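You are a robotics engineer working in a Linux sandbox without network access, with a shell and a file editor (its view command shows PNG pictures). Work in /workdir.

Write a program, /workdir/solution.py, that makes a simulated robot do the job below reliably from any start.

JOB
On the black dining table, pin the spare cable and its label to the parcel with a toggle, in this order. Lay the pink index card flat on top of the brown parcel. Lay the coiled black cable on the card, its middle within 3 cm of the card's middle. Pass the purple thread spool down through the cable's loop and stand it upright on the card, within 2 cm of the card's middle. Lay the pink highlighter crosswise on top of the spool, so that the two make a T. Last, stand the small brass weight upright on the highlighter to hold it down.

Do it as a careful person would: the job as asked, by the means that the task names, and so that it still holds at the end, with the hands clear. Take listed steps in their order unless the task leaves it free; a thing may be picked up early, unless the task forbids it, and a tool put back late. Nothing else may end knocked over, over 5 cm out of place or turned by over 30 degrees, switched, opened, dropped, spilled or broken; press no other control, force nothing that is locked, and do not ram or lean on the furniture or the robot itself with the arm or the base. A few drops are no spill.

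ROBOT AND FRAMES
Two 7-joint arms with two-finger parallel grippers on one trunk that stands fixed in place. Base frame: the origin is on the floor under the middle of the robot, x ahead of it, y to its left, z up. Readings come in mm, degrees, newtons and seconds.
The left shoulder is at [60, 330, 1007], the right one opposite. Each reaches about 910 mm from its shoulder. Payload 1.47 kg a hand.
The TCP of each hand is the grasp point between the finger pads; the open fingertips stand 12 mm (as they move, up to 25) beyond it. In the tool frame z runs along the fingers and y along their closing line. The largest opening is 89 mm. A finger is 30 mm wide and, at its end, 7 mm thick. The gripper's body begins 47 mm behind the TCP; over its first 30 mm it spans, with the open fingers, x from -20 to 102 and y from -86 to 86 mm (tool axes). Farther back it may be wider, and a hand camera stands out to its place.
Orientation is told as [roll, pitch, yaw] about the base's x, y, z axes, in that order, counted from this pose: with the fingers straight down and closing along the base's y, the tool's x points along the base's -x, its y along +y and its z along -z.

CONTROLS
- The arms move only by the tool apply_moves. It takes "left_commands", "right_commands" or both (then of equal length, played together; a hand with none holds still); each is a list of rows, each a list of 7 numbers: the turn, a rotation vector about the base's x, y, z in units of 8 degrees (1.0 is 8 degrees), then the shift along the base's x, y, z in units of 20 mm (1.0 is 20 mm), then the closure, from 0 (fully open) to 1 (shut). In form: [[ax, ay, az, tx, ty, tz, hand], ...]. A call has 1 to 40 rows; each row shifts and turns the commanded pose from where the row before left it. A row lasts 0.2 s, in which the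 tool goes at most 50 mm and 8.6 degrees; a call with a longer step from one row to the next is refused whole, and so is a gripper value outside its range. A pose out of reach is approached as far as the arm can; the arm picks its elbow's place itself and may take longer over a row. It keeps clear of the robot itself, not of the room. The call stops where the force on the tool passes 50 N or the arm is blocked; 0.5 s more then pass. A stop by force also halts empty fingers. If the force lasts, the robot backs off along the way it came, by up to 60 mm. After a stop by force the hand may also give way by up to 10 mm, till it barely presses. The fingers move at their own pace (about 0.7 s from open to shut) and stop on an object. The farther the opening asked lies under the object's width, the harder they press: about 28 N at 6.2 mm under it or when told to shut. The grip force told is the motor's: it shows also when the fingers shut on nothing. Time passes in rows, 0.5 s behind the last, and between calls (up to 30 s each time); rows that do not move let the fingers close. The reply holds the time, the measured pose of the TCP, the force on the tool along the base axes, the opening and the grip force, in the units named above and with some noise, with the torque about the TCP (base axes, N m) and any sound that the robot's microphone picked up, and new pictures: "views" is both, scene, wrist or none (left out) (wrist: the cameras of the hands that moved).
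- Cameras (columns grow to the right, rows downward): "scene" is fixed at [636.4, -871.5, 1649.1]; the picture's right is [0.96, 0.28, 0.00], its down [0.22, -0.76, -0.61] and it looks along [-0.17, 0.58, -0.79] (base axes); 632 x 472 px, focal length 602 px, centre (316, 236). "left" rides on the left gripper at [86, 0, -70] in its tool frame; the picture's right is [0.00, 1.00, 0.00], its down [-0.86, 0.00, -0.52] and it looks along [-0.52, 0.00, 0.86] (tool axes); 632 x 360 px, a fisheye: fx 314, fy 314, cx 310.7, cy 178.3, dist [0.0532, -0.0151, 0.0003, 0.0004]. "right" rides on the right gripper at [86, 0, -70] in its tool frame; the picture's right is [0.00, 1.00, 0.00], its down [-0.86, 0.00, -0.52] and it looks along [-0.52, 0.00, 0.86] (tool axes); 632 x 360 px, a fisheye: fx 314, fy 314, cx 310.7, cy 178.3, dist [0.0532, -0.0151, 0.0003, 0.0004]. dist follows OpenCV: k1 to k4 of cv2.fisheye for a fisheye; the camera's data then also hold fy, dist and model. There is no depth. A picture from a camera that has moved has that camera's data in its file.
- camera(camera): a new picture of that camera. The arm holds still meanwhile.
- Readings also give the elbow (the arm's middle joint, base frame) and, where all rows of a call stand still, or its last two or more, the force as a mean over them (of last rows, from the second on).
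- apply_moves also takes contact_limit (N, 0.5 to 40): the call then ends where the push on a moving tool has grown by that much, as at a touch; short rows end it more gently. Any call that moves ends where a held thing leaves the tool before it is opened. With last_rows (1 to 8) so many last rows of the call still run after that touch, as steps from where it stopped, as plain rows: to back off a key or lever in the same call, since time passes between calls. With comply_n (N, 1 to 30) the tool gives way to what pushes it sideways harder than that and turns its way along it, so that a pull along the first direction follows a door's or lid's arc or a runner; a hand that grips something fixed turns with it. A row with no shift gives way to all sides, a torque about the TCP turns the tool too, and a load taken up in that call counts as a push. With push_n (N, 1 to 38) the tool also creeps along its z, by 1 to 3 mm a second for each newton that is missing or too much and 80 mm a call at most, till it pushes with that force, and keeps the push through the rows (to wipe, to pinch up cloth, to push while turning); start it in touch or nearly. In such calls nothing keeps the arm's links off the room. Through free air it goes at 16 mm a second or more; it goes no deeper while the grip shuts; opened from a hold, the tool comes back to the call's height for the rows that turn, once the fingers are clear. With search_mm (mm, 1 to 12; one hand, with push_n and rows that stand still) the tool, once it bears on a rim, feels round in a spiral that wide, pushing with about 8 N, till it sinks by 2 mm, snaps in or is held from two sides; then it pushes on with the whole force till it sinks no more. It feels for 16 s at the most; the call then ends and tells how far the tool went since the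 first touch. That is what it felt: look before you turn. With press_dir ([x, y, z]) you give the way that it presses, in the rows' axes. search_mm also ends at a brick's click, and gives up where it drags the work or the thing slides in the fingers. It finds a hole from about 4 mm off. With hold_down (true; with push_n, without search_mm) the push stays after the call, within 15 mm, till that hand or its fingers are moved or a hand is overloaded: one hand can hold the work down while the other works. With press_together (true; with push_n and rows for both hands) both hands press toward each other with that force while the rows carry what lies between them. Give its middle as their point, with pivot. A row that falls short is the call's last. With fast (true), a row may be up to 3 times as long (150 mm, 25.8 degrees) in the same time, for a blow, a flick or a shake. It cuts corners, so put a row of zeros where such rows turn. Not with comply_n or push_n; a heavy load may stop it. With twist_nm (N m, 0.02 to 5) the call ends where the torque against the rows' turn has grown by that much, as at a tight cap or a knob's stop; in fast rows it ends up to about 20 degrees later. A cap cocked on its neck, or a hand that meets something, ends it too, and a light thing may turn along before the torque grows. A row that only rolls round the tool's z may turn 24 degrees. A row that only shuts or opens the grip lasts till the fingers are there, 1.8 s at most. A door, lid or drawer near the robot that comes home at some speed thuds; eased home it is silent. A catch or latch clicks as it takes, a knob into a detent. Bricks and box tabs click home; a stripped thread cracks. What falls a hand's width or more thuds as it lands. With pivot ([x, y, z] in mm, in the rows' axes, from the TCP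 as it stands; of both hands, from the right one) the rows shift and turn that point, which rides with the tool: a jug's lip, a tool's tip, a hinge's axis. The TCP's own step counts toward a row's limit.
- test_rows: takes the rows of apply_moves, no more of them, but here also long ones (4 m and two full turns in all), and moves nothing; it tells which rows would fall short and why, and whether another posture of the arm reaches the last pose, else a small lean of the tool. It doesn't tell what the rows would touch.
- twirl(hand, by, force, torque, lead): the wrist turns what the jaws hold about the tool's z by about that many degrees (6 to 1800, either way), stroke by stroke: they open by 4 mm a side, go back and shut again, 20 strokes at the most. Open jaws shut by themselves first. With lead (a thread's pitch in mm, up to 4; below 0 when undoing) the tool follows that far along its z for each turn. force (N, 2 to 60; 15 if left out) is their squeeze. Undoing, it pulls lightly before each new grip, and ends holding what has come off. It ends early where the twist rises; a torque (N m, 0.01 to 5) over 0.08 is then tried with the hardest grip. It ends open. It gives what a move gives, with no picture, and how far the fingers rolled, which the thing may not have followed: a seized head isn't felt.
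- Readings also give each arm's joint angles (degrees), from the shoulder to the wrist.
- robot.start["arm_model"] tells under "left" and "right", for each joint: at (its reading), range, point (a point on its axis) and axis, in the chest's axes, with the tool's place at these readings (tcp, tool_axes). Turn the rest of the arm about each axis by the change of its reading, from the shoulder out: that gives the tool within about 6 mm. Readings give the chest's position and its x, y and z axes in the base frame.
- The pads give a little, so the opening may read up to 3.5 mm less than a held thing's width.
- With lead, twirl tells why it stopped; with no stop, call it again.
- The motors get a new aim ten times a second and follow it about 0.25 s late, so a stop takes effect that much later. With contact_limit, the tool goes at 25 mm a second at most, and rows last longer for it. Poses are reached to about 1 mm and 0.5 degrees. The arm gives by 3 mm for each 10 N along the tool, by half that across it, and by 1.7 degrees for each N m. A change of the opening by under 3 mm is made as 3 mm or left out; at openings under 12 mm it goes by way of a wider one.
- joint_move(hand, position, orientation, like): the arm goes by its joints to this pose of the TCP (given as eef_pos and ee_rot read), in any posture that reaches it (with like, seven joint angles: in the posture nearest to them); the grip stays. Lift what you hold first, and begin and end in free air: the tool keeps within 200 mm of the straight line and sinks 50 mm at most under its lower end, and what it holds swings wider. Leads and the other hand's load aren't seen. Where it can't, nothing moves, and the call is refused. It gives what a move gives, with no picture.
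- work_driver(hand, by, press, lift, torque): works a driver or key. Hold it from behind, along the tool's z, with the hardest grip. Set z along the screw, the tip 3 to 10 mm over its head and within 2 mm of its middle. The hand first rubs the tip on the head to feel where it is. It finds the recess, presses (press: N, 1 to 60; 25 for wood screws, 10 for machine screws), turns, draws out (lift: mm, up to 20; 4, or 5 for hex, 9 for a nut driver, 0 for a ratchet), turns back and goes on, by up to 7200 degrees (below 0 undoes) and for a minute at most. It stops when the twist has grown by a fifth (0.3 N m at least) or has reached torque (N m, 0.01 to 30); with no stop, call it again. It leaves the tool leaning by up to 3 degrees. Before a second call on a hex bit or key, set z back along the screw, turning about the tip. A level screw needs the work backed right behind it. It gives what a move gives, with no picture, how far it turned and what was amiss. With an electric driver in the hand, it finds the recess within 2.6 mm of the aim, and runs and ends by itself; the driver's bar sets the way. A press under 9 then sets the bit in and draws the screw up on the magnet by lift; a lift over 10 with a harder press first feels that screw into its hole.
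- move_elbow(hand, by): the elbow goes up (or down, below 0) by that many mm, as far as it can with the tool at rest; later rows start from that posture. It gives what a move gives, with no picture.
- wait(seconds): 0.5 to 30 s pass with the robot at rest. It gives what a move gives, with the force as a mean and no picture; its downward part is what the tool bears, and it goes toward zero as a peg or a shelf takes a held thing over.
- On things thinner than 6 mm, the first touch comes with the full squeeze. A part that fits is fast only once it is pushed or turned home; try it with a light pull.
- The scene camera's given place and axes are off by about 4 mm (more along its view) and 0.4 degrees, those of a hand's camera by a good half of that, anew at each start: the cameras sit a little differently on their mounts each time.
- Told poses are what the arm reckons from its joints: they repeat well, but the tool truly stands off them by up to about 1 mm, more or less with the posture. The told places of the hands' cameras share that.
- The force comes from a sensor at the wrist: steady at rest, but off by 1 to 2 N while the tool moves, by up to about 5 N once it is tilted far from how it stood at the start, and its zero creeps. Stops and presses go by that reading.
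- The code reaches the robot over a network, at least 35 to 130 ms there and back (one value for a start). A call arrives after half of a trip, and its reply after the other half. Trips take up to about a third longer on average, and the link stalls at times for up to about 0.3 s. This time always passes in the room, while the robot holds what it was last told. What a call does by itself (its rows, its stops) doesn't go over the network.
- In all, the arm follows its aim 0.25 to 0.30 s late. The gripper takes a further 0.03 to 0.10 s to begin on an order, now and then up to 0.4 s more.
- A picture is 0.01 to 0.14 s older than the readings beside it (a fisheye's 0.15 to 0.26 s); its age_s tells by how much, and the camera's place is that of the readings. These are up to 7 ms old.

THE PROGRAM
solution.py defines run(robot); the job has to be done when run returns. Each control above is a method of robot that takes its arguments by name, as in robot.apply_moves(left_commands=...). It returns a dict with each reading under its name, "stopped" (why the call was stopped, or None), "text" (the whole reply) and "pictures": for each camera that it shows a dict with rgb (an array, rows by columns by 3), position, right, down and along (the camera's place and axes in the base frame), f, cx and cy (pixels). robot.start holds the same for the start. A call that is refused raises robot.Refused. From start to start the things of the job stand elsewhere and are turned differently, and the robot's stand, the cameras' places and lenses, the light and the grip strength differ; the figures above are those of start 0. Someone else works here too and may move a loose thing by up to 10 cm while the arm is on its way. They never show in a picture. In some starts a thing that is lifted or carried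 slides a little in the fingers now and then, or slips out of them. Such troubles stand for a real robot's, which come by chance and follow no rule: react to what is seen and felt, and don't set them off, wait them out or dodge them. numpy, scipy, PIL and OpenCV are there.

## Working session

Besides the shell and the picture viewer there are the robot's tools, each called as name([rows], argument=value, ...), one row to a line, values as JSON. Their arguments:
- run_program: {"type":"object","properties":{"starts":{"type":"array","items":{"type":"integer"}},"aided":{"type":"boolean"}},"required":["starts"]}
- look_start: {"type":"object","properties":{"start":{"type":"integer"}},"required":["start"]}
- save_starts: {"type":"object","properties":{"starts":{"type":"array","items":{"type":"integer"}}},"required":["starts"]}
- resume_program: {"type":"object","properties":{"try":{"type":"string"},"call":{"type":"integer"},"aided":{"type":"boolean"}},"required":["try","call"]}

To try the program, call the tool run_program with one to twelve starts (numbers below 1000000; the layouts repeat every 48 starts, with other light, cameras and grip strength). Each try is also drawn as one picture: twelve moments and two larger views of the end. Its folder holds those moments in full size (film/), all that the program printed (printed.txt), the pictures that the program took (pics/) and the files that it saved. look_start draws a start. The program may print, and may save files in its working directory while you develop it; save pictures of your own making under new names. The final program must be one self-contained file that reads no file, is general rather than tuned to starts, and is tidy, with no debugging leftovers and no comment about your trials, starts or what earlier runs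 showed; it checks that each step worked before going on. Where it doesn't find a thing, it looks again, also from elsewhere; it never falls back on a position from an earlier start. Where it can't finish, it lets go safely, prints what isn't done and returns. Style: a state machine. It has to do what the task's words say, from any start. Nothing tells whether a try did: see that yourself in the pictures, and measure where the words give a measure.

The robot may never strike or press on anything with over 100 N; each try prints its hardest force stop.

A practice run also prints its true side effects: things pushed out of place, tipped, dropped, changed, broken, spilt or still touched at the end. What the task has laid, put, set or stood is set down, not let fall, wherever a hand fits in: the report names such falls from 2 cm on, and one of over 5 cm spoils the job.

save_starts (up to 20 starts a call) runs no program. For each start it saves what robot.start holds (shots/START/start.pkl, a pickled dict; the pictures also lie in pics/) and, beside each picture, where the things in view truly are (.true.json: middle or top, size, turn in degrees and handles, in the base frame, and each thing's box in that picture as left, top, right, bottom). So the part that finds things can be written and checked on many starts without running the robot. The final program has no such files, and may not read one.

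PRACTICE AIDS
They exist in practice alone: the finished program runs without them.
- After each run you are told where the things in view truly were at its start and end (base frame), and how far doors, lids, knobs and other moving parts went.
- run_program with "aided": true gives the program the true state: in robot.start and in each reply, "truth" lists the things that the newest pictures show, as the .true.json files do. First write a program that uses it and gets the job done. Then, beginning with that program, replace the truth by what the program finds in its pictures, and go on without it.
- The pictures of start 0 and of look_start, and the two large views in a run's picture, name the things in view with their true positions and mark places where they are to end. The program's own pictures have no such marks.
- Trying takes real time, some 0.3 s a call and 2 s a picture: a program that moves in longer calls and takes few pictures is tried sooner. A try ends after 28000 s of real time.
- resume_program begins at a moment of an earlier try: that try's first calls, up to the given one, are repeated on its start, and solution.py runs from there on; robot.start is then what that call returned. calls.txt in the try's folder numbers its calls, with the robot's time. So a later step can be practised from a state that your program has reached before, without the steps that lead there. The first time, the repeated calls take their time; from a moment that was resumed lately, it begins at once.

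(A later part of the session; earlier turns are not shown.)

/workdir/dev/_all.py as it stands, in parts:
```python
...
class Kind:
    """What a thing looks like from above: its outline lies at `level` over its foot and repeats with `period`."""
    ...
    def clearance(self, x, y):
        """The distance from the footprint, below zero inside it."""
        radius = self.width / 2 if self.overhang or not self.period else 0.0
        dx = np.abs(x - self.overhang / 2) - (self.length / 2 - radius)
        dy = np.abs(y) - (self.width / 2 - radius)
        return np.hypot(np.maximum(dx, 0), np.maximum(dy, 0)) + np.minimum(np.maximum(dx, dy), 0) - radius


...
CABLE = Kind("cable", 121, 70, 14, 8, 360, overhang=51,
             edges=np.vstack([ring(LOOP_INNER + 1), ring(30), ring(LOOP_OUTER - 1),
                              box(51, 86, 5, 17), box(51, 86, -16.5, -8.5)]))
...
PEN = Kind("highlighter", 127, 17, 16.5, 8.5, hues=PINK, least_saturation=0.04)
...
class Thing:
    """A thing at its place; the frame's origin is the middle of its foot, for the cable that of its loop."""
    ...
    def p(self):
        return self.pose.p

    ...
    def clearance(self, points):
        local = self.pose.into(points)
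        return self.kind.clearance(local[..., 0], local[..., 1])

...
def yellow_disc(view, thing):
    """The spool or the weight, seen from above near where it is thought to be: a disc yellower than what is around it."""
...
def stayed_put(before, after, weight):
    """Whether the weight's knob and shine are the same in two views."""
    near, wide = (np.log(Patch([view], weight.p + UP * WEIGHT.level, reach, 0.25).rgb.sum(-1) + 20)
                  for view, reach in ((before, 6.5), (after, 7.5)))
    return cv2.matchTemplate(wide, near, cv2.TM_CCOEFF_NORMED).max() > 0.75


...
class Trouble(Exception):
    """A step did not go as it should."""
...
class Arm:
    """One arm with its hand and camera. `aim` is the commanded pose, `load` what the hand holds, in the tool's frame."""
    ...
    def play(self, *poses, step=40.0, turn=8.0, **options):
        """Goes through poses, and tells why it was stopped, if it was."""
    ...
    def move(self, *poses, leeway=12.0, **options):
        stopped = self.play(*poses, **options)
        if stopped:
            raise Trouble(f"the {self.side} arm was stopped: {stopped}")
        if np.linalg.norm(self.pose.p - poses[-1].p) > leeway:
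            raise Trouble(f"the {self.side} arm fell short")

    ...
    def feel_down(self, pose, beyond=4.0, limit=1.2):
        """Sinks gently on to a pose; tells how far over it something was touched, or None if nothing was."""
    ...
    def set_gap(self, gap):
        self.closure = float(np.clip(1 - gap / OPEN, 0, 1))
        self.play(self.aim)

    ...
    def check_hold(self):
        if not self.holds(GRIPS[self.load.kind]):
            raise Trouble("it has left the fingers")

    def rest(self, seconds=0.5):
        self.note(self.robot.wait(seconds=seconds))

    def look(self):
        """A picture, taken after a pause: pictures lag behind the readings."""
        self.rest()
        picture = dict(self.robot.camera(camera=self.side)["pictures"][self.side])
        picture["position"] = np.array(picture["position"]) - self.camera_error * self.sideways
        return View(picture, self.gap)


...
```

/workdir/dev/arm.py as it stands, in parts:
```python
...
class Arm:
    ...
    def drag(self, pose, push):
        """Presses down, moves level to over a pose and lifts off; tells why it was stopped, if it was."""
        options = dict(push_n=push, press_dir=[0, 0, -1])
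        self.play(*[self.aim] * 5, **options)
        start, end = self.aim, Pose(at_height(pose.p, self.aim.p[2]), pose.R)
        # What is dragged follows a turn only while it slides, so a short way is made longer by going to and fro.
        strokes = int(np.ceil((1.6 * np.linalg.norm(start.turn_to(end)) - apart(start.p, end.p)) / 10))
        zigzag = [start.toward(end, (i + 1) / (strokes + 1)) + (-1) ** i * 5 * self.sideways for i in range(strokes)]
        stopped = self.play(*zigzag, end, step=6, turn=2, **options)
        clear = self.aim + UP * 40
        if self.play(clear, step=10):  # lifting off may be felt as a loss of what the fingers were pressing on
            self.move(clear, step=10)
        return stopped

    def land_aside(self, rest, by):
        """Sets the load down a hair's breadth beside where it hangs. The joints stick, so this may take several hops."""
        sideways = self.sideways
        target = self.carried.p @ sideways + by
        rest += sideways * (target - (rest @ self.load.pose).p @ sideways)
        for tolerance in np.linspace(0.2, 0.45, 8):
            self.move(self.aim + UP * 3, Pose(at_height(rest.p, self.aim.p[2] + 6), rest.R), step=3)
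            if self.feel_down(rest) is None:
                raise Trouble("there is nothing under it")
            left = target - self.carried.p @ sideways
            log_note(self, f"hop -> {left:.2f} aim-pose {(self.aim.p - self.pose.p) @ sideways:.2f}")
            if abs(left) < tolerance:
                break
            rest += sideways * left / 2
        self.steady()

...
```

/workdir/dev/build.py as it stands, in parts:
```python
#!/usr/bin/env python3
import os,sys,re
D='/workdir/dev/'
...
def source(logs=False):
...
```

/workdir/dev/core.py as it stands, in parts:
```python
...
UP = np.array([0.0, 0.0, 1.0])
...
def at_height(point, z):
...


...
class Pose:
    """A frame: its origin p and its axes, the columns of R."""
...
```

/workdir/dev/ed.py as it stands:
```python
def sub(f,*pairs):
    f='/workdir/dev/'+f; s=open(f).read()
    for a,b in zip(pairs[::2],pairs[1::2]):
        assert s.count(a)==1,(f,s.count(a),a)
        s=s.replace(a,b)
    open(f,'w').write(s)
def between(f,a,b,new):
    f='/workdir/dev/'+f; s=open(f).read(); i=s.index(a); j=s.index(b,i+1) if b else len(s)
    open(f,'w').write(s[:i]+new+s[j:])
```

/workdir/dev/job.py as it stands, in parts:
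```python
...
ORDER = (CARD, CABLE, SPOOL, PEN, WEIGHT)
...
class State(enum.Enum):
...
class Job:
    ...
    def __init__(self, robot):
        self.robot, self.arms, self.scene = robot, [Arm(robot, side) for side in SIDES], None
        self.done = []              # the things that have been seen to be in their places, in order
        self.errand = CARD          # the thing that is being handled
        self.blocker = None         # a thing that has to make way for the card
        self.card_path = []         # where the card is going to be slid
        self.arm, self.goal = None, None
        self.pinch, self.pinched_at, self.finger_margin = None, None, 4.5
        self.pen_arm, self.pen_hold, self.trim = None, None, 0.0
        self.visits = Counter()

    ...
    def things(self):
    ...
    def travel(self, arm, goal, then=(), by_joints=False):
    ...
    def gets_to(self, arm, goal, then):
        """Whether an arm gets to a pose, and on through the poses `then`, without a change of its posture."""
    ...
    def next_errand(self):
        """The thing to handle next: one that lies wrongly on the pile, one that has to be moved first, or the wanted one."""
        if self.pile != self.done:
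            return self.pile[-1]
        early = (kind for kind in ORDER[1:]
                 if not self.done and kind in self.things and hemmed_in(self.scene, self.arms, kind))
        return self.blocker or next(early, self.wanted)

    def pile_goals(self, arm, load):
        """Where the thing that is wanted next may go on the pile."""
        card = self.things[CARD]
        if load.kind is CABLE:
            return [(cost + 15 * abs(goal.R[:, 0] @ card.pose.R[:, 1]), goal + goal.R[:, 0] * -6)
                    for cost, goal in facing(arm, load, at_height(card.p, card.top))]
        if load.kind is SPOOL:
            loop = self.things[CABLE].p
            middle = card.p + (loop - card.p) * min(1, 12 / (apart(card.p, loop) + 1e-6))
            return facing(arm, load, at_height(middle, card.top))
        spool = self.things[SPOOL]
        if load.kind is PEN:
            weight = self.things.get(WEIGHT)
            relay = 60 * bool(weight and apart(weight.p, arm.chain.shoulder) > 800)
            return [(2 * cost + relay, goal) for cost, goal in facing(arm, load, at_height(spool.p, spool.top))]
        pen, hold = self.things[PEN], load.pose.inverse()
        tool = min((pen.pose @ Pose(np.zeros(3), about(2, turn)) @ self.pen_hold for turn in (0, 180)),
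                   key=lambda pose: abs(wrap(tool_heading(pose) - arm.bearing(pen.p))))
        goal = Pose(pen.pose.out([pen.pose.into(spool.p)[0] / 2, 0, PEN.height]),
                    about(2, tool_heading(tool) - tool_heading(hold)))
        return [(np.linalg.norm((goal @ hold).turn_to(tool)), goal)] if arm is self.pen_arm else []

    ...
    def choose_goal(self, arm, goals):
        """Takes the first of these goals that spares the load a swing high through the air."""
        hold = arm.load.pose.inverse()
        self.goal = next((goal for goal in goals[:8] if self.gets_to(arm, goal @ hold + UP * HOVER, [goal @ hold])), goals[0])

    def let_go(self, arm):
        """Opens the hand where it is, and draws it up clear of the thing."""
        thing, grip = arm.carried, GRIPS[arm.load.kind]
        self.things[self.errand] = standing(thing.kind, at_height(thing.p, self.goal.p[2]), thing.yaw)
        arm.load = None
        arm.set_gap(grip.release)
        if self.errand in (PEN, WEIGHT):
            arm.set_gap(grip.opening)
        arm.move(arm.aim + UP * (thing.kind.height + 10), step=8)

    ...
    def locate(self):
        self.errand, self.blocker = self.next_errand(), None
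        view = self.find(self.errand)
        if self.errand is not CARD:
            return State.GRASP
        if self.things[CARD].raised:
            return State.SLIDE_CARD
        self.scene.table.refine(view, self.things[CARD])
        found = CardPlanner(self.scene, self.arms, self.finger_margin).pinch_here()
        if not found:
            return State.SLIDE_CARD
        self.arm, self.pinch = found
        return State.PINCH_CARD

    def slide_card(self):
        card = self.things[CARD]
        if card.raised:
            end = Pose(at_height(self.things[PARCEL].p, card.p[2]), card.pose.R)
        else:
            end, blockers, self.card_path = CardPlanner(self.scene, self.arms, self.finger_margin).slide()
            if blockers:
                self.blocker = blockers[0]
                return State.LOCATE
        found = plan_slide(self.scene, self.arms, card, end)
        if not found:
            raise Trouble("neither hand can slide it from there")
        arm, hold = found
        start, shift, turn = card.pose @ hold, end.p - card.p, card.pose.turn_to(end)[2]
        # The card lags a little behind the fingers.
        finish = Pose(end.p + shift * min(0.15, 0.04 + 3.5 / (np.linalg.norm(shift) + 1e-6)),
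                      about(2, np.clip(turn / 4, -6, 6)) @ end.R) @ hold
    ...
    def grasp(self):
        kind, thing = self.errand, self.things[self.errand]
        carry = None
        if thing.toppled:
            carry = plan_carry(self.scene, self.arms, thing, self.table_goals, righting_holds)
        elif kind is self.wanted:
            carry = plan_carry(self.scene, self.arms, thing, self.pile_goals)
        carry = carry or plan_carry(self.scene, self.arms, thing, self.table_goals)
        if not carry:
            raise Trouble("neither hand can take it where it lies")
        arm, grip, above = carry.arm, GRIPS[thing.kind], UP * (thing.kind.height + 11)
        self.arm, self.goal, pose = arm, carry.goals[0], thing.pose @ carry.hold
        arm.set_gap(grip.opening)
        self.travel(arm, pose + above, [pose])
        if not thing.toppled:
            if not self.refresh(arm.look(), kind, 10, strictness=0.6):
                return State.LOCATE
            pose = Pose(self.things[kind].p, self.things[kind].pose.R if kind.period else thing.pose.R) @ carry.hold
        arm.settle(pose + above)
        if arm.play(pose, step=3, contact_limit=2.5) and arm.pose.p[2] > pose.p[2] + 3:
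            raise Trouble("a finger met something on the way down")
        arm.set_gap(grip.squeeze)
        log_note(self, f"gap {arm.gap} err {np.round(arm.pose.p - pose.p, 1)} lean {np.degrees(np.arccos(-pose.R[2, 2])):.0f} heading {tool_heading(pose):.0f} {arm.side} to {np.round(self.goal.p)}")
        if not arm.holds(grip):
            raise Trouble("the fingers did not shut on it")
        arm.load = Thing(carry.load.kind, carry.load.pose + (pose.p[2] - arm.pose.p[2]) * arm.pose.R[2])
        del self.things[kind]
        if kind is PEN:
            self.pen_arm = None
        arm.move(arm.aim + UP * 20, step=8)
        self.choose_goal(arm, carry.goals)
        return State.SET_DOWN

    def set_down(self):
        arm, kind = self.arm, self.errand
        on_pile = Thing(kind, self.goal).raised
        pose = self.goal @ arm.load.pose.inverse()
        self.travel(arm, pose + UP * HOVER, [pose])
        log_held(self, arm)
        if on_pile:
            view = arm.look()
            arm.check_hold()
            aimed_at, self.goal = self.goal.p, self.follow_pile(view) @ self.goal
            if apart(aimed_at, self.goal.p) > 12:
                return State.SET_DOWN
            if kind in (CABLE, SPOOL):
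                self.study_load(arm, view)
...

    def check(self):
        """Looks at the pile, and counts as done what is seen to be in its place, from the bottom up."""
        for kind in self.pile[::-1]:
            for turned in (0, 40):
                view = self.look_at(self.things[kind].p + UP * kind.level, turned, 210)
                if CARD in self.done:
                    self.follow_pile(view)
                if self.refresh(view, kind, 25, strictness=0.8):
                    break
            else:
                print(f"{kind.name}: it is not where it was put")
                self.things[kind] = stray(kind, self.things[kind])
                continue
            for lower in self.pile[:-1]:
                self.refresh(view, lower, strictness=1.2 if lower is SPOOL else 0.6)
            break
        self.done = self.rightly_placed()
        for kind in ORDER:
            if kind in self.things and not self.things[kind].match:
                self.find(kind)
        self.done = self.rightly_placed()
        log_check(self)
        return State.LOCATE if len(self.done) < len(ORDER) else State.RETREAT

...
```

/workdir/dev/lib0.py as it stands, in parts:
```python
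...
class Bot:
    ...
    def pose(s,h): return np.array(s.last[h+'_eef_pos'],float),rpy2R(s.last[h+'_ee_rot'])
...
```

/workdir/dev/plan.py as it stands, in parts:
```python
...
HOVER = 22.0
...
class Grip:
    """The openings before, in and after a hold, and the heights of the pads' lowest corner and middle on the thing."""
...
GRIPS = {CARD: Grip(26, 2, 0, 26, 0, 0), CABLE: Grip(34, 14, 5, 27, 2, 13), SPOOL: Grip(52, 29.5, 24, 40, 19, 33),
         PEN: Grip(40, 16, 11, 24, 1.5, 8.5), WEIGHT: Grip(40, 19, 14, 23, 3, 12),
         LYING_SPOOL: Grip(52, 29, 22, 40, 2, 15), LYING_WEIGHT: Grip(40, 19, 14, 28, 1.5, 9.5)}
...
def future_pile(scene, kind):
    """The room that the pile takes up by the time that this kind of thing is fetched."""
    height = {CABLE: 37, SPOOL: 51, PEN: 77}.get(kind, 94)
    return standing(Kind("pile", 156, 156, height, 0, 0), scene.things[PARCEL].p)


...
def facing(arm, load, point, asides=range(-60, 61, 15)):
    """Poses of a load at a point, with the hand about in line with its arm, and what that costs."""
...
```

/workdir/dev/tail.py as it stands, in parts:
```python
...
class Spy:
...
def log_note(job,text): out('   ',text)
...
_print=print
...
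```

resume_program(try="runs/026_start21", call=51)

```text
start 21: the program ran to its end; ended at 1748 s after 1020 calls; force stops 1, the hardest at 50 N; side effects: none; picture: runs/032_start21/film.png
truly, at the start (base frame, mm): index card middle [580.0, -316.0, 741.0], turned -17.0 degrees; small parcel middle [685.0, -31.0, 757.0], turned 163.0 degrees; coiled cable middle [666.0, 107.0, 747.0], turned -90.0 degrees; thread spool middle [504.0, 125.0, 760.0], turned -96.0 degrees; highlighter middle [439.0, 181.0, 748.0], turned 83.0 degrees; brass weight middle [743.0, -169.0, 753.0], turned -127.0 degrees
truly, at the end (base frame, mm): index card middle [596.0, -287.0, 741.0], turned -16.0 degrees; small parcel middle [685.0, -31.0, 757.0], turned 163.0 degrees; coiled cable middle [666.0, 107.0, 747.0], turned -90.0 degrees; thread spool middle [504.0, 125.0, 760.0], turned -96.0 degrees; highlighter middle [439.0, 181.0, 748.0], turned 83.0 degrees; brass weight middle [743.0, -169.0, 753.0], turned -127.0 degrees
```

```bash
cd /workdir; grep -v "stop:" runs/032_start21/log.txt | cut -c1-200 | tail -30
```

```text
0 A 0.0 None stopped in row 2 (right hand): the force on the tool passed its limit at 50 N (the readings are from after the stop); the commanded pose is now the measured one
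Counter({'A': 1}) {'A': array([0.1, 7.6, 9.8]), 'B': array([ 5.6,  7.6, 10.3]), 'C': array([6.1, 7.6, 8.9])}
```

```bash
cd /workdir/dev; cat > x3.py <<'EOF'
def run(robot):
    robot=Spy(robot); arm=Arm(robot,'right'); arm.closure=1-40/89; base=arm.pose+UP*-7; opt=dict(push_n=8.0, press_dir=[0,0,-1])
    see=robot.see
    def spy(o): _print(np.round(np.subtract(o['right_eef_pos'],base.p),1),o['right_ft_force'],o['right_finger_gap'],o['right_grasp_force'],o.get('stopped'),[l for l in o['text'].split('\n') if 'push' in l or 'creep' in l or 'crept' in l]); return see(o)
    robot.see=spy
    a,b=(base,base+[-25,0,0])
    arm.move(a+UP*4,step=8); over=arm.feel_down(a,limit=2)
    arm.play(*[arm.aim]*5,**opt)
    robot.wait(seconds=.5)
    arm.play(*[arm.aim]*5,**opt)
    for i in range(4): arm.play(arm.aim+[-2,0,0],**opt)
    arm.play(Pose(at_height(b.p,arm.aim.p[2]),b.R),step=6,**opt)
    arm.play(arm.aim+UP*10,step=10)
EOF
python3 build.py tail xlib x3
```

```text
1751 lines
```

resume_program(try="runs/026_start21", call=51)

```text
start 21: the program ran to its end; ended at 100 s after 11 calls; force stops 0; side effects: none; picture: runs/033_start21/film.png
truly, at the start (base frame, mm): index card middle [580.0, -316.0, 741.0], turned -17.0 degrees; small parcel middle [685.0, -31.0, 757.0], turned 163.0 degrees; coiled cable middle [666.0, 107.0, 747.0], turned -90.0 degrees; thread spool middle [504.0, 125.0, 760.0], turned -96.0 degrees; highlighter middle [439.0, 181.0, 748.0], turned 83.0 degrees; brass weight middle [743.0, -169.0, 753.0], turned -127.0 degrees
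truly, at the end (base frame, mm): index card middle [499.0, -290.0, 741.0], turned -17.0 degrees; small parcel middle [685.0, -31.0, 757.0], turned 163.0 degrees; coiled cable middle [666.0, 107.0, 747.0], turned -90.0 degrees; thread spool middle [504.0, 125.0, 760.0], turned -96.0 degrees; highlighter middle [439.0, 181.0, 748.0], turned 83.0 degrees; brass weight middle [743.0, -169.0, 753.0], turned -127.0 degrees
[0.2 0.  4.1] [-0.2, 0.7, 0.3] 39.5 0.1 None []
[-0.1 -0.1  0.1] [-0.1, 0.3, 0.4] 39.5 0.1 stopped in row 10 (right hand): the force on the tool changed by as much as was asked; the commanded pose now lies on the row's line, as far along as the tool got []
[ 0.4  0.1 -0.3] [-2.7, 0.0, 6.7] 40.1 0.6 None []
[ 0.6  0.1 -0.2] [-2.6, 0.0, 6.8] 40.1 0.1 None []
[ 0.6  0.1 -0.2] [-1.8, 0.0, 7.5] 40.1 0.6 None []
[ 0.5  0.1 -0.1] [-0.1, 0.0, 6.9] 40.1 0.5 None []
[ 0.3  0.2 -0.1] [2.5, -0.2, 6.9] 40.1 0.9 None []
[-2.5  0.4 -0.2] [2.5, 0.0, 6.2] 40.1 0.6 None []
[-3.4  0.4 -0.3] [2.4, 1.0, 8.0] 40.1 0.8 None []
[-24.9   0.5  -0.3] [3.1, 0.8, 7.9] 40.1 0.0 None []
[-29.7   0.5   3.5] [-0.3, 0.5, -0.2] 39.5 0.0 None []
```

```bash
cd /workdir/dev; cat > /tmp/e.py <<'EOF'
import sys; sys.path.insert(0,'/workdir/dev')
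from ed import *
sub('arm.py','''        options = dict(push_n=push, press_dir=[0, 0, -1])
        self.play(*[self.aim] * 5, **options)
''','','''self.play(*zigzag, end, step=6, turn=2, **options)''','''self.play(*[start] * 4, *zigzag, end, step=7, turn=2, push_n=push, press_dir=[0, 0, -1])''')
EOF
python3 /tmp/e.py; python3 build.py tail
```

```text
1715 lines
```

run_program(starts=[22,23,25,26,27,29,30,32,33,35,36,37], aided=true)

```text
start 22: the program ran to its end; ended at 447 s after 308 calls; force stops 2, the hardest at 50 N; side effects: none; picture: runs/034_start22/film.png
truly, at the start (base frame, mm): index card middle [498.0, -242.0, 741.0], turned 176.0 degrees; small parcel middle [817.0, 65.0, 757.0], turned -178.0 degrees; coiled cable middle [806.0, 318.0, 747.0], turned -90.0 degrees; thread spool middle [570.0, -46.0, 760.0], turned 52.0 degrees; highlighter middle [658.0, -98.0, 748.0], turned 61.0 degrees; brass weight middle [783.0, -176.0, 753.0], turned 55.0 degrees
truly, at the end (base frame, mm): index card middle [822.0, 62.0, 776.0], turned -178.0 degrees; small parcel middle [817.0, 65.0, 757.0], turned -178.0 degrees; coiled cable middle [818.0, 50.0, 784.0], turned -109.0 degrees; thread spool middle [828.0, 66.0, 797.0], turned 63.0 degrees; highlighter middle [832.0, 68.0, 825.0], turned 28.0 degrees; brass weight middle [828.0, 66.0, 846.0], turned 68.0 degrees
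truly, parts that move: reading lamp switch slides from 0 (shut) to 4 (open) mm: -0 at the start, -0 to -0 on the way, -0 at the end; reading lamp head turns from -50 (shut) to 0 (open) degrees: 0 at the start, 0 to 0 on the way, 0 at the end
index card: the slide was stopped: stopped in row 6 (right hand): the force on the tool passed its limit at 50 N (the readings are from after the stop); the commanded pose is now the measured one
All five things are in place.

start 23: the program ran to its end; ended at 359 s after 283 calls; force stops 0; side effects: none; picture: runs/034_start23/film.png
truly, at the start (base frame, mm): index card middle [661.0, -176.0, 741.0], turned -113.0 degrees; small parcel middle [791.0, 144.0, 757.0], turned 105.0 degrees; coiled cable middle [639.0, 172.0, 747.0], turned -90.0 degrees; thread spool middle [796.0, 36.0, 760.0], turned -51.0 degrees; highlighter middle [519.0, -61.0, 748.0], turned 102.0 degrees; brass weight middle [585.0, -241.0, 753.0], turned 88.0 degrees
truly, at the end (base frame, mm): index card middle [782.0, 139.0, 776.0], turned -165.0 degrees; small parcel middle [791.0, 144.0, 757.0], turned 105.0 degrees; coiled cable middle [781.0, 124.0, 784.0], turned -90.0 degrees; thread spool middle [796.0, 36.0, 760.0], turned -51.0 degrees; highlighter middle [519.0, -61.0, 748.0], turned 102.0 degrees; brass weight middle [585.0, -241.0, 753.0], turned 88.0 degrees
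truly, parts that move: reading lamp switch slides from 0 (shut) to 4 (open) mm: -0 at the start, -0 to -0 on the way, -0 at the end; reading lamp head turns from -50 (shut) to 0 (open) degrees: 0 at the start, 0 to 0 on the way, 0 at the end
spool: neither hand can take it where it lies
spool: neither hand can take it where it lies
spool: neither hand can take it where it lies
spool: neither hand can take it where it lies
spool: neither hand can take it where it lies
spool: neither hand can take it where it lies
spool: neither hand can take it where it lies
spool: neither hand can take it where it lies
spool: neither hand can take it where it lies
spool: neither hand can take it where it lies
spool: neither hand can take it where it lies
spool: neither hand can take it where it lies
spool: neither hand can take it where it lies
Not in place: spool, highlighter, weight

start 25: the program ran to its end; ended at 364 s after 248 calls; force stops 0; side effects: none; picture: runs/034_start25/film.png
truly, at the start (base frame, mm): index card middle [576.0, -346.0, 741.0], turned -99.0 degrees; small parcel middle [755.0, -58.0, 757.0], turned 98.0 degrees; coiled cable middle [512.0, 254.0, 747.0], turned -90.0 degrees; thread spool middle [485.0, -66.0, 760.0], turned 90.0 degrees; highlighter middle [532.0, 93.0, 748.0], turned 127.0 degrees; brass weight middle [601.0, -72.0, 753.0], turned 158.0 degrees
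truly, at the end (base frame, mm): index card middle [742.0, -61.0, 776.0], turned -172.0 degrees; small parcel middle [755.0, -58.0, 757.0], turned 98.0 degrees; coiled cable middle [734.0, -74.0, 784.0], turned -120.0 degrees; thread spool middle [743.0, -59.0, 797.0], turned 81.0 degrees; highlighter middle [743.0, -60.0, 825.0], turned 151.0 degrees; brass weight middle [743.0, -59.0, 846.0], turned 159.0 degrees
truly, parts that move: reading lamp switch slides from 0 (shut) to 4 (open) mm: -0 at the start, -0 to -0 on the way, -0 at the end; reading lamp head turns from -50 (shut) to 0 (open) degrees: 0 at the start, 0 to 0 on the way, 0 at the end
All five things are in place.

start 26: the program ran to its end; ended at 337 s after 232 calls; force stops 0; side effects: none; picture: runs/034_start26/film.png
truly, at the start (base frame, mm): index card middle [535.0, -70.0, 741.0], turned 22.0 degrees; small parcel middle [781.0, 65.0, 757.0], turned 159.0 degrees; coiled cable middle [512.0, 315.0, 747.0], turned -90.0 degrees; thread spool middle [693.0, -118.0, 760.0], turned -76.0 degrees; highlighter middle [522.0, 24.0, 748.0], turned -21.0 degrees; brass weight middle [693.0, -322.0, 753.0], turned 19.0 degrees
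truly, at the end (base frame, mm): index card middle [790.0, 56.0, 776.0], turned 78.0 degrees; small parcel middle [781.0, 65.0, 757.0], turned 159.0 degrees; coiled cable middle [786.0, 43.0, 784.0], turned -111.0 degrees; thread spool middle [791.0, 61.0, 797.0], turned -65.0 degrees; highlighter middle [789.0, 62.0, 825.0], turned 28.0 degrees; brass weight middle [789.0, 61.0, 846.0], turned 48.0 degrees
truly, parts that move: reading lamp head turns from -50 (shut) to 0 (open) degrees: 0 at the start, 0 to 0 on the way, 0 at the end; reading lamp switch slides from 0 (shut) to 4 (open) mm: -0 at the start, -0 to -0 on the way, -0 at the end
All five things are in place.

start 27: the program ran to its end; ended at 349 s after 231 calls; force stops 0; side effects: none; picture: runs/034_start27/film.png
truly, at the start (base frame, mm): index card middle [574.0, -251.0, 741.0], turned -163.0 degrees; small parcel middle [805.0, -6.0, 757.0], turned 22.0 degrees; coiled cable middle [813.0, 229.0, 747.0], turned -90.0 degrees; thread spool middle [532.0, 202.0, 760.0], turned 107.0 degrees; highlighter middle [580.0, 71.0, 748.0], turned 119.0 degrees; brass weight middle [674.0, -317.0, 753.0], turned -174.0 degrees
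truly, at the end (base frame, mm): index card middle [811.0, -4.0, 776.0], turned -158.0 degrees; small parcel middle [805.0, -6.0, 757.0], turned 22.0 degrees; coiled cable middle [804.0, -17.0, 784.0], turned -113.0 degrees; thread spool middle [814.0, 0.0, 797.0], turned 98.0 degrees; highlighter middle [813.0, 4.0, 825.0], turned 23.0 degrees; brass weight middle [814.0, 4.0, 846.0], turned -151.0 degrees
truly, parts that move: reading lamp switch slides from 0 (shut) to 4 (open) mm: -0 at the start, -0 to -0 on the way, -0 at the end; reading lamp head turns from -50 (shut) to 0 (open) degrees: 0 at the start, 0 to 0 on the way, 0 at the end
All five things are in place.

start 29: the program ran to its end; ended at 374 s after 273 calls; force stops 0; side effects: none; picture: runs/034_start29/film.png
truly, at the start (base frame, mm): index card middle [489.0, -334.0, 741.0], turned -13.0 degrees; small parcel middle [600.0, -171.0, 757.0], turned -168.0 degrees; coiled cable middle [827.0, 316.0, 747.0], turned -90.0 degrees; thread spool middle [563.0, -16.0, 760.0], turned 3.0 degrees; highlighter middle [454.0, 8.0, 748.0], turned -139.0 degrees; brass weight middle [732.0, 76.0, 753.0], turned 106.0 degrees; marker pen middle [851.0, 140.0, 749.0], turned -90.0 degrees
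truly, at the end (base frame, mm): index card middle [598.0, -178.0, 776.0], turned 5.0 degrees; small parcel middle [600.0, -171.0, 757.0], turned -168.0 degrees; coiled cable middle [585.0, -182.0, 784.0], turned -148.0 degrees; thread spool middle [603.0, -172.0, 797.0], turned -11.0 degrees; highlighter middle [605.0, -173.0, 825.0], turned -163.0 degrees; brass weight middle [604.0, -173.0, 846.0], turned 93.0 degrees
truly, parts that move: reading lamp head turns from -50 (shut) to 0 (open) degrees: 0 at the start, 0 to 0 on the way, 0 at the end; reading lamp switch slides from 0 (shut) to 4 (open) mm: -0 at the start, -0 to -0 on the way, -0 at the end
All five things are in place.

start 30: the program ran to its end; ended at 343 s after 235 calls; force stops 0; side effects: none; picture: runs/034_start30/film.png
truly, at the start (base frame, mm): index card middle [516.0, -298.0, 741.0], turned 17.0 degrees; small parcel middle [712.0, -197.0, 757.0], turned 175.0 degrees; coiled cable middle [810.0, 57.0, 747.0], turned -90.0 degrees; thread spool middle [674.0, -54.0, 760.0], turned -132.0 degrees; highlighter middle [577.0, -27.0, 748.0], turned 16.0 degrees; brass weight middle [721.0, -426.0, 753.0], turned -141.0 degrees
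truly, at the end (base frame, mm): index card middle [717.0, -196.0, 776.0], turned -5.0 degrees; small parcel middle [712.0, -197.0, 757.0], turned 175.0 degrees; coiled cable middle [710.0, -212.0, 784.0], turned -112.0 degrees; thread spool middle [720.0, -195.0, 797.0], turned -151.0 degrees; highlighter middle [723.0, -197.0, 825.0], turned 12.0 degrees; brass weight middle [724.0, -196.0, 846.0], turned -115.0 degrees
truly, parts that move: reading lamp head turns from -50 (shut) to 0 (open) degrees: 0 at the start, 0 to 0 on the way, 0 at the end; reading lamp switch slides from 0 (shut) to 4 (open) mm: -0 at the start, -0 to -0 on the way, -0 at the end
All five things are in place.

start 32: the program ran to its end; ended at 348 s after 239 calls; force stops 0; side effects: none; picture: runs/034_start32/film.png
truly, at the start (base frame, mm): index card middle [594.0, -377.0, 741.0], turned -173.0 degrees; small parcel middle [727.0, -126.0, 757.0], turned -53.0 degrees; coiled cable middle [531.0, 254.0, 747.0], turned -90.0 degrees; thread spool middle [783.0, 18.0, 760.0], turned -102.0 degrees; highlighter middle [491.0, 106.0, 748.0], turned -64.0 degrees; brass weight middle [597.0, -262.0, 753.0], turned 1.0 degrees; marker pen middle [901.0, 90.0, 749.0], turned -90.0 degrees
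truly, at the end (base frame, mm): index card middle [732.0, -118.0, 776.0], turned -143.0 degrees; small parcel middle [727.0, -126.0, 757.0], turned -53.0 degrees; coiled cable middle [724.0, -129.0, 784.0], turned -126.0 degrees; thread spool middle [733.0, -117.0, 797.0], turned -117.0 degrees; highlighter middle [735.0, -118.0, 825.0], turned -162.0 degrees; brass weight middle [735.0, -119.0, 846.0], turned 19.0 degrees
truly, parts that move: reading lamp switch slides from 0 (shut) to 4 (open) mm: -0 at the start, -0 to -0 on the way, -0 at the end
All five things are in place.

start 33: the program ran to its end; ended at 499 s after 357 calls; force stops 0; side effects: none; picture: runs/034_start33/film.png
truly, at the start (base frame, mm): index card middle [435.0, -188.0, 741.0], turned 114.0 degrees; small parcel middle [736.0, -136.0, 757.0], turned 114.0 degrees; coiled cable middle [709.0, 210.0, 747.0], turned -90.0 degrees; thread spool middle [469.0, 44.0, 760.0], turned -112.0 degrees; highlighter middle [460.0, 175.0, 748.0], turned 132.0 degrees; brass weight middle [832.0, -118.0, 753.0], turned -145.0 degrees; marker pen middle [851.0, 90.0, 749.0], turned -90.0 degrees
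truly, at the end (base frame, mm): index card middle [732.0, -127.0, 776.0], turned 113.0 degrees; small parcel middle [736.0, -136.0, 757.0], turned 114.0 degrees; coiled cable middle [731.0, -141.0, 784.0], turned -97.0 degrees; thread spool middle [738.0, -128.0, 797.0], turned -108.0 degrees; highlighter middle [739.0, -122.0, 825.0], turned 146.0 degrees; brass weight middle [745.0, -126.0, 846.0], turned -115.0 degrees
truly, parts that move: reading lamp head turns from -50 (shut) to 0 (open) degrees: 0 at the start, 0 to 0 on the way, 0 at the end; reading lamp switch slides from 0 (shut) to 4 (open) mm: -0 at the start, -0 to -0 on the way, -0 at the end
spool: the right arm was stopped: stopped in row 9 (right hand): the held thing left the tool; the commanded pose is now the measured one
All five things are in place.

start 35: the program ran to its end; ended at 438 s after 302 calls; force stops 0; side effects: none; picture: runs/034_start35/film.png
truly, at the start (base frame, mm): index card middle [620.0, 42.0, 741.0], turned -144.0 degrees; small parcel middle [782.0, -127.0, 757.0], turned -25.0 degrees; coiled cable middle [491.0, 135.0, 747.0], turned -90.0 degrees; thread spool middle [593.0, 193.0, 760.0], turned 169.0 degrees; highlighter middle [601.0, 317.0, 748.0], turned 25.0 degrees; brass weight middle [779.0, 114.0, 753.0], turned -138.0 degrees
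truly, at the end (base frame, mm): index card middle [787.0, -137.0, 776.0], turned -109.0 degrees; small parcel middle [782.0, -127.0, 757.0], turned -25.0 degrees; coiled cable middle [778.0, -149.0, 784.0], turned -119.0 degrees; thread spool middle [789.0, -131.0, 797.0], turned 142.0 degrees; highlighter middle [789.0, -130.0, 825.0], turned -32.0 degrees; brass weight middle [790.0, -131.0, 846.0], turned -155.0 degrees
truly, parts that move: reading lamp head turns from -50 (shut) to 0 (open) degrees: 0 at the start, 0 to 0 on the way, 0 at the end; reading lamp switch slides from 0 (shut) to 4 (open) mm: -0 at the start, -0 to -0 on the way, -0 at the end
index card: the fingers did not get hold of its side
spool: the fingers did not shut on it
All five things are in place.

start 36: the program ran to its end; ended at 376 s after 254 calls; force stops 0; side effects: none; picture: runs/034_start36/film.png
truly, at the start (base frame, mm): index card middle [604.0, -67.0, 741.0], turned 51.0 degrees; small parcel middle [727.0, 67.0, 757.0], turned -175.0 degrees; coiled cable middle [594.0, 234.0, 747.0], turned -90.0 degrees; thread spool middle [755.0, -165.0, 760.0], turned 109.0 degrees; highlighter middle [452.0, -31.0, 748.0], turned 122.0 degrees; brass weight middle [822.0, -89.0, 753.0], turned 100.0 degrees
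truly, at the end (base frame, mm): index card middle [728.0, 66.0, 776.0], turned 4.0 degrees; small parcel middle [727.0, 67.0, 757.0], turned -175.0 degrees; coiled cable middle [722.0, 52.0, 784.0], turned -112.0 degrees; thread spool middle [730.0, 69.0, 797.0], turned 125.0 degrees; highlighter middle [732.0, 71.0, 825.0], turned 30.0 degrees; brass weight middle [731.0, 70.0, 846.0], turned 113.0 degrees
truly, parts that move: reading lamp switch slides from 0 (shut) to 4 (open) mm: -0 at the start, -0 to -0 on the way, -0 at the end
All five things are in place.

start 37: the program ran to its end; ended at 342 s after 241 calls; force stops 0; side effects: none; picture: runs/034_start37/film.png
truly, at the start (base frame, mm): index card middle [537.0, -245.0, 741.0], turned -52.0 degrees; small parcel middle [782.0, -55.0, 757.0], turned 87.0 degrees; coiled cable middle [627.0, -67.0, 747.0], turned -90.0 degrees; thread spool middle [490.0, -89.0, 760.0], turned 14.0 degrees; highlighter middle [548.0, 180.0, 748.0], turned -65.0 degrees; brass weight middle [562.0, 11.0, 753.0], turned 10.0 degrees
truly, at the end (base frame, mm): index card middle [780.0, -62.0, 776.0], turned -87.0 degrees; small parcel middle [782.0, -55.0, 757.0], turned 87.0 degrees; coiled cable middle [780.0, -78.0, 784.0], turned -85.0 degrees; thread spool middle [780.0, -58.0, 797.0], turned 5.0 degrees; highlighter middle [779.0, -59.0, 825.0], turned -28.0 degrees; brass weight middle [780.0, -59.0, 846.0], turned 11.0 degrees
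truly, parts that move: reading lamp switch slides from 0 (shut) to 4 (open) mm: -0 at the start, -0 to -0 on the way, -0 at the end; reading lamp head turns from -50 (shut) to 0 (open) degrees: 0 at the start, 0 to 0 on the way, 0 at the end
All five things are in place.
```

```bash
cd /workdir; grep -B5 -A3 "50 N" runs/034_start22/log.txt | grep -v "pic " | cut -c1-170; echo; grep -hE "lifted miss|^    miss|same |lean -?[0-9]+\.[0-9]" runs/034_start*/log.txt | tr -s ' ' | tr '\n' ';' | sed 's/; lifted/\n lifted/g'; echo; grep -c "hop ->" runs/034_start*/log.txt | cut -d: -f2 | tr '\n' ' '; echo; grep -vE "pic |test:" runs/034_start23/log.txt | sed -n 2,45p | cut -c1-150
```

```text
    rim 0 -4.0 5.97
SLIDE_CARD index card  t=61 call 32
    seen index card r10 m0.51 [ 497. -242.  740.] -4 err [-1.3  0.3] 0.0
    slide from [ 501. -242.  740.] -4 to [ 478. -392.  740.] 26 over -0.2 lean 8 h -13 right
      stop: stopped in row 6 (right hand): the force on the tool passed its limit at 50 N (the readings are from after the stop); the commanded pose is now the measured o
      stop: stopped in row 1 (right hand): the force on the tool passed its limit at 50 N (the readings are from after the stop); the commanded pose is now the measured o
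!! index card: the slide was stopped: stopped in row 6 (right hand): the force on the tool passed its limit at 50 N (the readings are from after the stop); the commanded 
RECOVER index card  t=84 call 45
CHECK index card  t=88 call 47
    done 0 card-parcel 443

 lifted miss -0.23 true -0.3; miss -1.13 true -1.2
 lifted miss -1.35 true -2.1; miss -1.08 true -1.2
 lifted miss -1.20 true -2.1; miss 0.10 true -0.7; lean -0.23; same 0.92 0.92
 lifted miss 0.45 true 0.6; miss -0.08 true -0.4; lean 1.12; same 0.71 0.32
 lifted miss -0.53 true -0.4; miss 0.02 true 0.1; lean 0.00; same 0.91 0.88
 lifted miss -0.88 true -0.5; miss -0.13 true -0.9; lean 0.00; same 0.90 0.85
 lifted miss 0.60 true 0.6; miss 0.25 true -0.3; lean 0.66; same 0.92 0.92
 lifted miss -0.10 true -0.5; miss -0.20 true -0.6; lean 1.25; same 0.66 0.26
 lifted miss 0.12 true -0.1; miss -0.05 true 0.4; lean 1.10; same 0.71 0.38
 lifted miss 0.07 true 0.4; miss 0.65 true 0.4; lean 1.10; same 0.84 0.82
 lifted miss -0.98 true -1.1; miss 0.10 true -0.2; lean 0.49; same 0.83 0.79
 lifted miss -0.02 true -0.7; miss 0.00 true 0.9; lean 0.16; same 0.78 0.44
 lifted miss -0.85 true -0.9; miss 0.40 true -0.4; lean 1.37; same 0.92 0.91
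 lifted miss 0.10 true 0.6; miss 0.50 true -0.3; lean -0.42; same 0.79 0.71
 lifted miss -0.15 true -0.5; miss -0.27 true -0.4; lean 0.44; same 0.94 0.94
 lifted miss -0.30 true -0.3; miss -0.28 true 0.5; lean 0.44; same 0.84 0.84;
16 0 3 2 2 4 5 4 2 1 3 1 
      swing to [0.0, -56.6, -0.2, 144.4, 0.1, 70.2, -0.1]
      swing to [0.0, -56.7, 0.2, 144.4, -0.1, 70.2, 0.3]
    survey parce 0.76/3 card 0.89/3 marke 0.77/? highl 0.85/4 cable 0.50/5 spool 0.75/4 weigh 0.66/3
    seen parcel r14 m0.93 [790. 142. 740.] -75 err [-1.1 -2.4] 0.2
    seen green marker r14 m0.09 [901. 140. 740.] -90 
    seen spool r14 m0.93 [795.  34. 740.] 0 err [-1.  -2.2] 0.0
LOCATE index card  t=59 call 29
    seen index card r14 m0.93 [ 660. -178.  740.] 67 err [-1.4 -1.6] -0.3
    seen weight r14 m0.80 [ 584. -242.  740.] 0 err [-0.5 -1. ] 0.0
SLIDE_CARD index card  t=65 call 33
    seen index card r10 m0.69 [ 662. -179.  740.] 67 err [ 1. -3.] -0.1
    slide from [ 660. -178.  740.] 67 to [ 681. -207.  740.] 67 over 0.4 lean 8 h 13 right
      T index card [685.0, -203.0, 741.0] yaw -113.0 tilt 0 [740.0, 742.0]
LOCATE index card  t=90 call 45
    seen index card r14 m0.93 [ 686. -206.  740.] 67 err [ 0.8 -2.9] -0.2
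    seen weight r14 m0.80 [ 587. -243.  740.] 0 err [ 2.1 -2.5] 0.0
SLIDE_CARD index card  t=94 call 50
    seen index card r10 m0.69 [ 686. -206.  740.] 67 err [ 0.7 -3.2] -0.0
    slide from [ 686. -206.  740.] 67 to [ 601. -359.  740.] 67 over 0.4 lean 8 h 5 right
      T index card [601.0, -354.0, 741.0] yaw -115.0 tilt 0 [740.0, 742.0]
LOCATE index card  t=115 call 61
    seen index card r14 m0.91 [ 601. -357.  740.] 65 err [ 0.  -2.4] 0.2
    seen weight r14 m0.78 [ 584. -246.  740.] 0 err [-0.5 -5.1] 0.0
    rim 1 1.5 1.55
SLIDE_CARD index card  t=120 call 66
    seen index card r10 m0.64 [ 601. -358.  740.] 65 err [ 0.3 -3. ] 0.1
    slide from [ 601. -357.  740.] 65 to [ 602. -393.  740.] 65 over 0.6 lean 8 h -5 right
      T index card [604.0, -387.0, 741.0] yaw -114.0 tilt 0 [740.0, 742.0]
LOCATE index card  t=135 call 77
    seen index card r14 m0.89 [ 604. -390.  740.] 66 err [-0.1 -2.5] -0.3
    seen weight r14 m0.73 [ 584. -246.  740.] 0 err [-0.8 -5.5] 0.0
    rim 1 0.0 0.32
PINCH_CARD index card  t=139 call 82
    right Pinch(side=0, offset=0.0, roll=-90, skew=0)
      swing to [-30.6, 38.7, -20.0, 99.7, 81.4, 113.8, 129.4]
    seen index card r10 m0.76 [ 607. -386.  740.] 66 err [3.3 0.6] -0.3
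      T index card [604.0, -387.0, 744.0] yaw -115.0 tilt 3 [739.0, 748.0]
    gap 2.2 None
LAY_CARD index card  t=155 call 93
    refused 2
      swing to [-9.7, 29.7, 7.6, 73.7, -0.5, 91.2, 65.8]
      T index card [591.0, -355.0, 903.0] yaw -11.0 tilt 75 [836.0, 970.0]
    refused 1
      swing to [19.7, 39.1, -6.7, 63.7, -19.6, 64.3, 15.9]
```

```bash
cd /workdir; for s in 22 25 29; do echo == $s; sed -n '/^BALANCE/,/^CHECK/p' runs/034_start$s/log.txt | grep -v "pic " | tr -s ' ' | cut -c1-100 | tr '\n' ';' | sed 's/BALANCE/\nB/g; s/aim-pose/ap/g; s/hop ->/h/g'; echo; done; grep -n "pic\|BALANCE\|same" runs/034_start25/log.txt | tail -16; ls runs/034_start25/pics | tail -24 | grep png
```

```text
== 22

B weight t=332 call 236; lifted miss -0.23 true -0.3; h -0.42 ap -0.53; h -0.38 ap -0.70; h -0.38 ap -0.89; h -0.43 ap -1.13; h -0.29 ap -1.21; miss -1.13 true -1.2;
B weight t=363 call 255; lifted miss -1.35 true -2.1; h -0.43 ap -0.54; h -0.70 ap -1.02; h -0.38 ap -1.06; h -0.30 ap -1.17; miss -1.08 true -1.2;
B weight t=389 call 272; lifted miss -1.20 true -2.1; h -0.35 ap -0.46; h -0.40 ap -0.69; h -0.58 ap -1.07; h 0.37 ap 0.02; h 0.79 ap 0.19; h 0.65 ap 0.45; h 0.08 ap 0.20; miss 0.10 true -0.7; lean -0.23; same 0.92 0.92;CHECK weight t=438 call 302;
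== 25

B weight t=311 call 206; lifted miss 0.45 true 0.6; h -0.09 ap -0.25; miss -0.08 true -0.4; T highlighter [742.0, -61.0, 825.0] yaw 151.0 tilt 5 [816.0, 835.0]; T brass weight [741.0, -62.0, 846.0] yaw 159.0 tilt 4 [832.0, 861.0]; lean 1.12; same 0.71 0.32; T highlighter [743.0, -60.0, 825.0] yaw 151.0 tilt 0 [816.0, 834.0]; T brass weight [742.0, -60.0, 846.0] yaw 159.0 tilt 1 [833.0, 860.0];
B weight t=331 call 222; lifted miss -0.53 true -0.4; h -0.23 ap -0.35; h -0.23 ap -0.47; miss 0.02 true 0.1; lean 0.00; same 0.91 0.88;CHECK weight t=356 call 242;
== 29

B weight t=302 call 213; lifted miss -0.10 true -0.5; h 0.12 ap -0.02; miss -0.20 true -0.6; T highlighter [605.0, -173.0, 825.0] yaw -163.0 tilt 4 [816.0, 835.0]; T brass weight [604.0, -176.0, 846.0] yaw 93.0 tilt 4 [832.0, 861.0]; lean 1.25; same 0.66 0.26; T highlighter [605.0, -173.0, 825.0] yaw -163.0 tilt 0 [816.0, 834.0]; T brass weight [604.0, -174.0, 846.0] yaw 93.0 tilt 1 [833.0, 860.0];
B weight t=322 call 229; lifted miss 0.12 true -0.1; h -0.26 ap -0.39; h -0.11 ap -0.37; miss -0.05 true 0.4; T highlighter [605.0, -173.0, 825.0] yaw -163.0 tilt 4 [816.0, 835.0]; T brass weight [604.0, -175.0, 846.0] yaw 93.0 tilt 4 [832.0, 861.0]; lean 1.10; same 0.71 0.38; T highlighter [605.0, -173.0, 825.0] yaw -163.0 tilt 0 [816.0, 834.0]; T brass weight [604.0, -173.0, 846.0] yaw 93.0 tilt 0 [833.0, 860.0];
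B weight t=346 call 247; lifted miss 0.07 true 0.4; h -0.16 ap -0.29; miss 0.65 true 0.4; lean 1.10; same 0.84 0.82;CHECK weight t=367 call 265;
118:      pic 193 left
122:      pic 201 left
124:      pic 203 left
126:BALANCE weight  t=311 call 206
127:      pic 209 left
129:      pic 211 left
131:      pic 217 left
135:      pic 221 left
137:    same 0.71 0.32
140:BALANCE weight  t=331 call 222
141:      pic 225 left
143:      pic 227 left
146:      pic 235 left
148:      pic 239 left
150:    same 0.91 0.88
152:      pic 246 left
224_left.png
233_left.png
235_left.png
241_left.png
243_left.png
250_left.png
254_left.png
258_left.png
260_left.png
269_left.png
273_left.png
281_left.png
```

```bash
cd /workdir/dev; cat > /tmp/e.py <<'EOF'
import sys; sys.path.insert(0,'/workdir/dev')
from ed import *
sub('job.py','''        self.blocker = None         # a thing that has to make way for the card
''','''        self.to_move = []           # things that have to go to a free place before all else, the last one first
''','''        return self.blocker or next(early, self.wanted)
''','''        return self.to_move[-1] if self.to_move else next(early, self.wanted)
''','''        self.errand, self.blocker = self.next_errand(), None
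''','''        self.errand = self.next_errand()
''','''                self.blocker = blockers[0]
''','''                self.to_move.append(blockers[0])
''','''        if not carry:
            raise Trouble("neither hand can take it where it lies")
''','''        if not carry and not thing.raised and len(self.done) > 1:
            self.to_move += [kind, self.done[-1]]  # the pile is taken down until a hand fits in beside it
            return State.LOCATE
        if not carry:
            raise Trouble("neither hand can take it where it lies")
''','''        del self.things[kind]
        if kind is PEN:
''','''        self.to_move = [other for other in self.to_move if other is not kind]
        del self.things[kind]
        if kind is PEN:
''','''            return [(cost + 15 * abs(goal.R[:, 0] @ card.pose.R[:, 1]), goal + goal.R[:, 0] * -6)
                    for cost, goal in facing(arm, load, at_height(card.p, card.top))]
''','''            waiting = np.reshape([self.things[kind].p for kind in ORDER[2:] if kind in self.things], (-1, 3))
            return [(cost + 15 * abs(goal.R[:, 0] @ card.pose.R[:, 1])
                     + np.maximum(60 - Thing(CABLE, goal).clearance(waiting), 0).sum(), goal + goal.R[:, 0] * -6)
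                    for cost, goal in facing(arm, load, at_height(card.p, card.top))]
''','''        self.goal = next((goal for goal in goals[:8] if self.gets_to(arm, goal @ hold + UP * HOVER, [goal @ hold])), goals[0])
''','''        self.goal = next((goal for goal in goals[:8]
                          if self.gets_to(arm, goal @ hold + UP * HOVER, [goal @ hold, goal @ hold + UP * 50])), goals[0])
''','''        self.travel(arm, pose + UP * HOVER, [pose])
        log_held''','''        self.travel(arm, pose + UP * HOVER, [pose + UP * 50, pose])
        log_held''')
between('job.py','        arm.set_gap(grip.release)\n        arm.rest(1.5)','    def check(self)','''        for gap in (grip.width + 4, grip.release):
            arm.set_gap(gap)
            arm.rest(1.5)
            before, view = view, arm.look()
            log_note(self, f"lean {(yellow_disc(view, arm.carried).p - yellow_disc(before, arm.carried).p) @ arm.sideways:.2f}")
            if not stayed_put(before, view, arm.carried):
                lean = yellow_disc(view, arm.carried).p - yellow_disc(before, arm.carried).p
                self.trim -= 0.4 * np.sign(lean @ arm.sideways)
                arm.set_gap(grip.squeeze)
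                arm.check_hold()
                return State.BALANCE
        self.let_go(arm)
        return State.CHECK

''')
sub('plan.py','Grip(40, 19, 14, 23, 3, 12)','Grip(40, 19, 14, 27, 3, 12)','Kind("pile", 156, 156,','Kind("pile", 172, 172,')
EOF
python3 /tmp/e.py; python3 build.py tail; cat t_plan3.py | head -50
```

```text
1723 lines
# offline: whole sequence of plans on every layout
from t_plan2 import *
def sim(s):
    sc,arms=scene_for(s); job=Job(FakeRobot(s)); job.scene=sc; arms=job.arms; txt=''
    def carry(kind,direct=True):
        nonlocal txt
        job.errand=kind
        for i in range(2):
            f=plan_carry(sc,arms,sc.things[kind],job.pile_goals) if direct else None
            ok=bool(f); f=f or plan_carry(sc,arms,sc.things[kind],job.table_goals)
            if not f: txt+=' %s:NONE'%kind.name[:5]; return False
            arm,hold,goal=f.arm,f.hold,f.goals[0]; pick=sc.things[kind].pose@hold
            txt+=' %s:%s%.0f%s/%.0f'%(kind.name[:3],arm.side[0],np.degrees(np.arccos(-pick.R[2,2])),'' if ok else 'RELAY',sc.room(pick,GRIPS[kind].opening,[kind]))
            sc.things[kind]=Thing(kind,goal)
            if kind is PEN: job.pen_arm,job.pen_hold=arm,hold
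            if ok or not direct: return True
        txt+=' STUCK'; return False
    for i in range(12):
        e=job.next_errand()
        if e is not CARD:
            txt+=' EARLY'
            if not carry(e,False): return txt
            continue
        cp=CardPlanner(sc,arms,4.5); ok=cp.pinch_here()
        if ok: break
        try: end,bl,job.card_path=cp.slide()
        except Trouble as e: return txt+' '+str(e)
        if bl:
            txt+=' BLOCK'
            if not carry(bl[0],False): return txt
            continue
        sl=plan_slide(sc,arms,sc.things[CARD],end)
        txt+=' >%.0f/%.0f%s'%(apart(end.p,sc.things[CARD].p),wrap(heading_of(end.R[:,0])-sc.things[CARD].yaw),sl[0].side[0] if sl else 'NONE')
        sc.things[CARD]=Thing(CARD,end)
    if not ok: return txt+' NO PINCH'
    arm,p=ok; lay=plan_layings(sc,arm,p)[0]; txt+=' |%s s%d o%d p%d|'%(arm.side[0],p.side,p.offset,lay[2]); job.card_path=[]
    sc.things[CARD]=Thing(CARD,sc.things[PARCEL].pose@lay[1]); job.done=[CARD]
    for k in ORDER[1:]:
        if not carry(k): break
        job.done.append(k)
    return txt
if __name__=='__main__':
    for s in [int(a) for a in sys.argv[1:]] or range(48):
        t0=time.time(); t=sim(s); print(s,'%.0fs'%(time.time()-t0),t,flush=True)
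```

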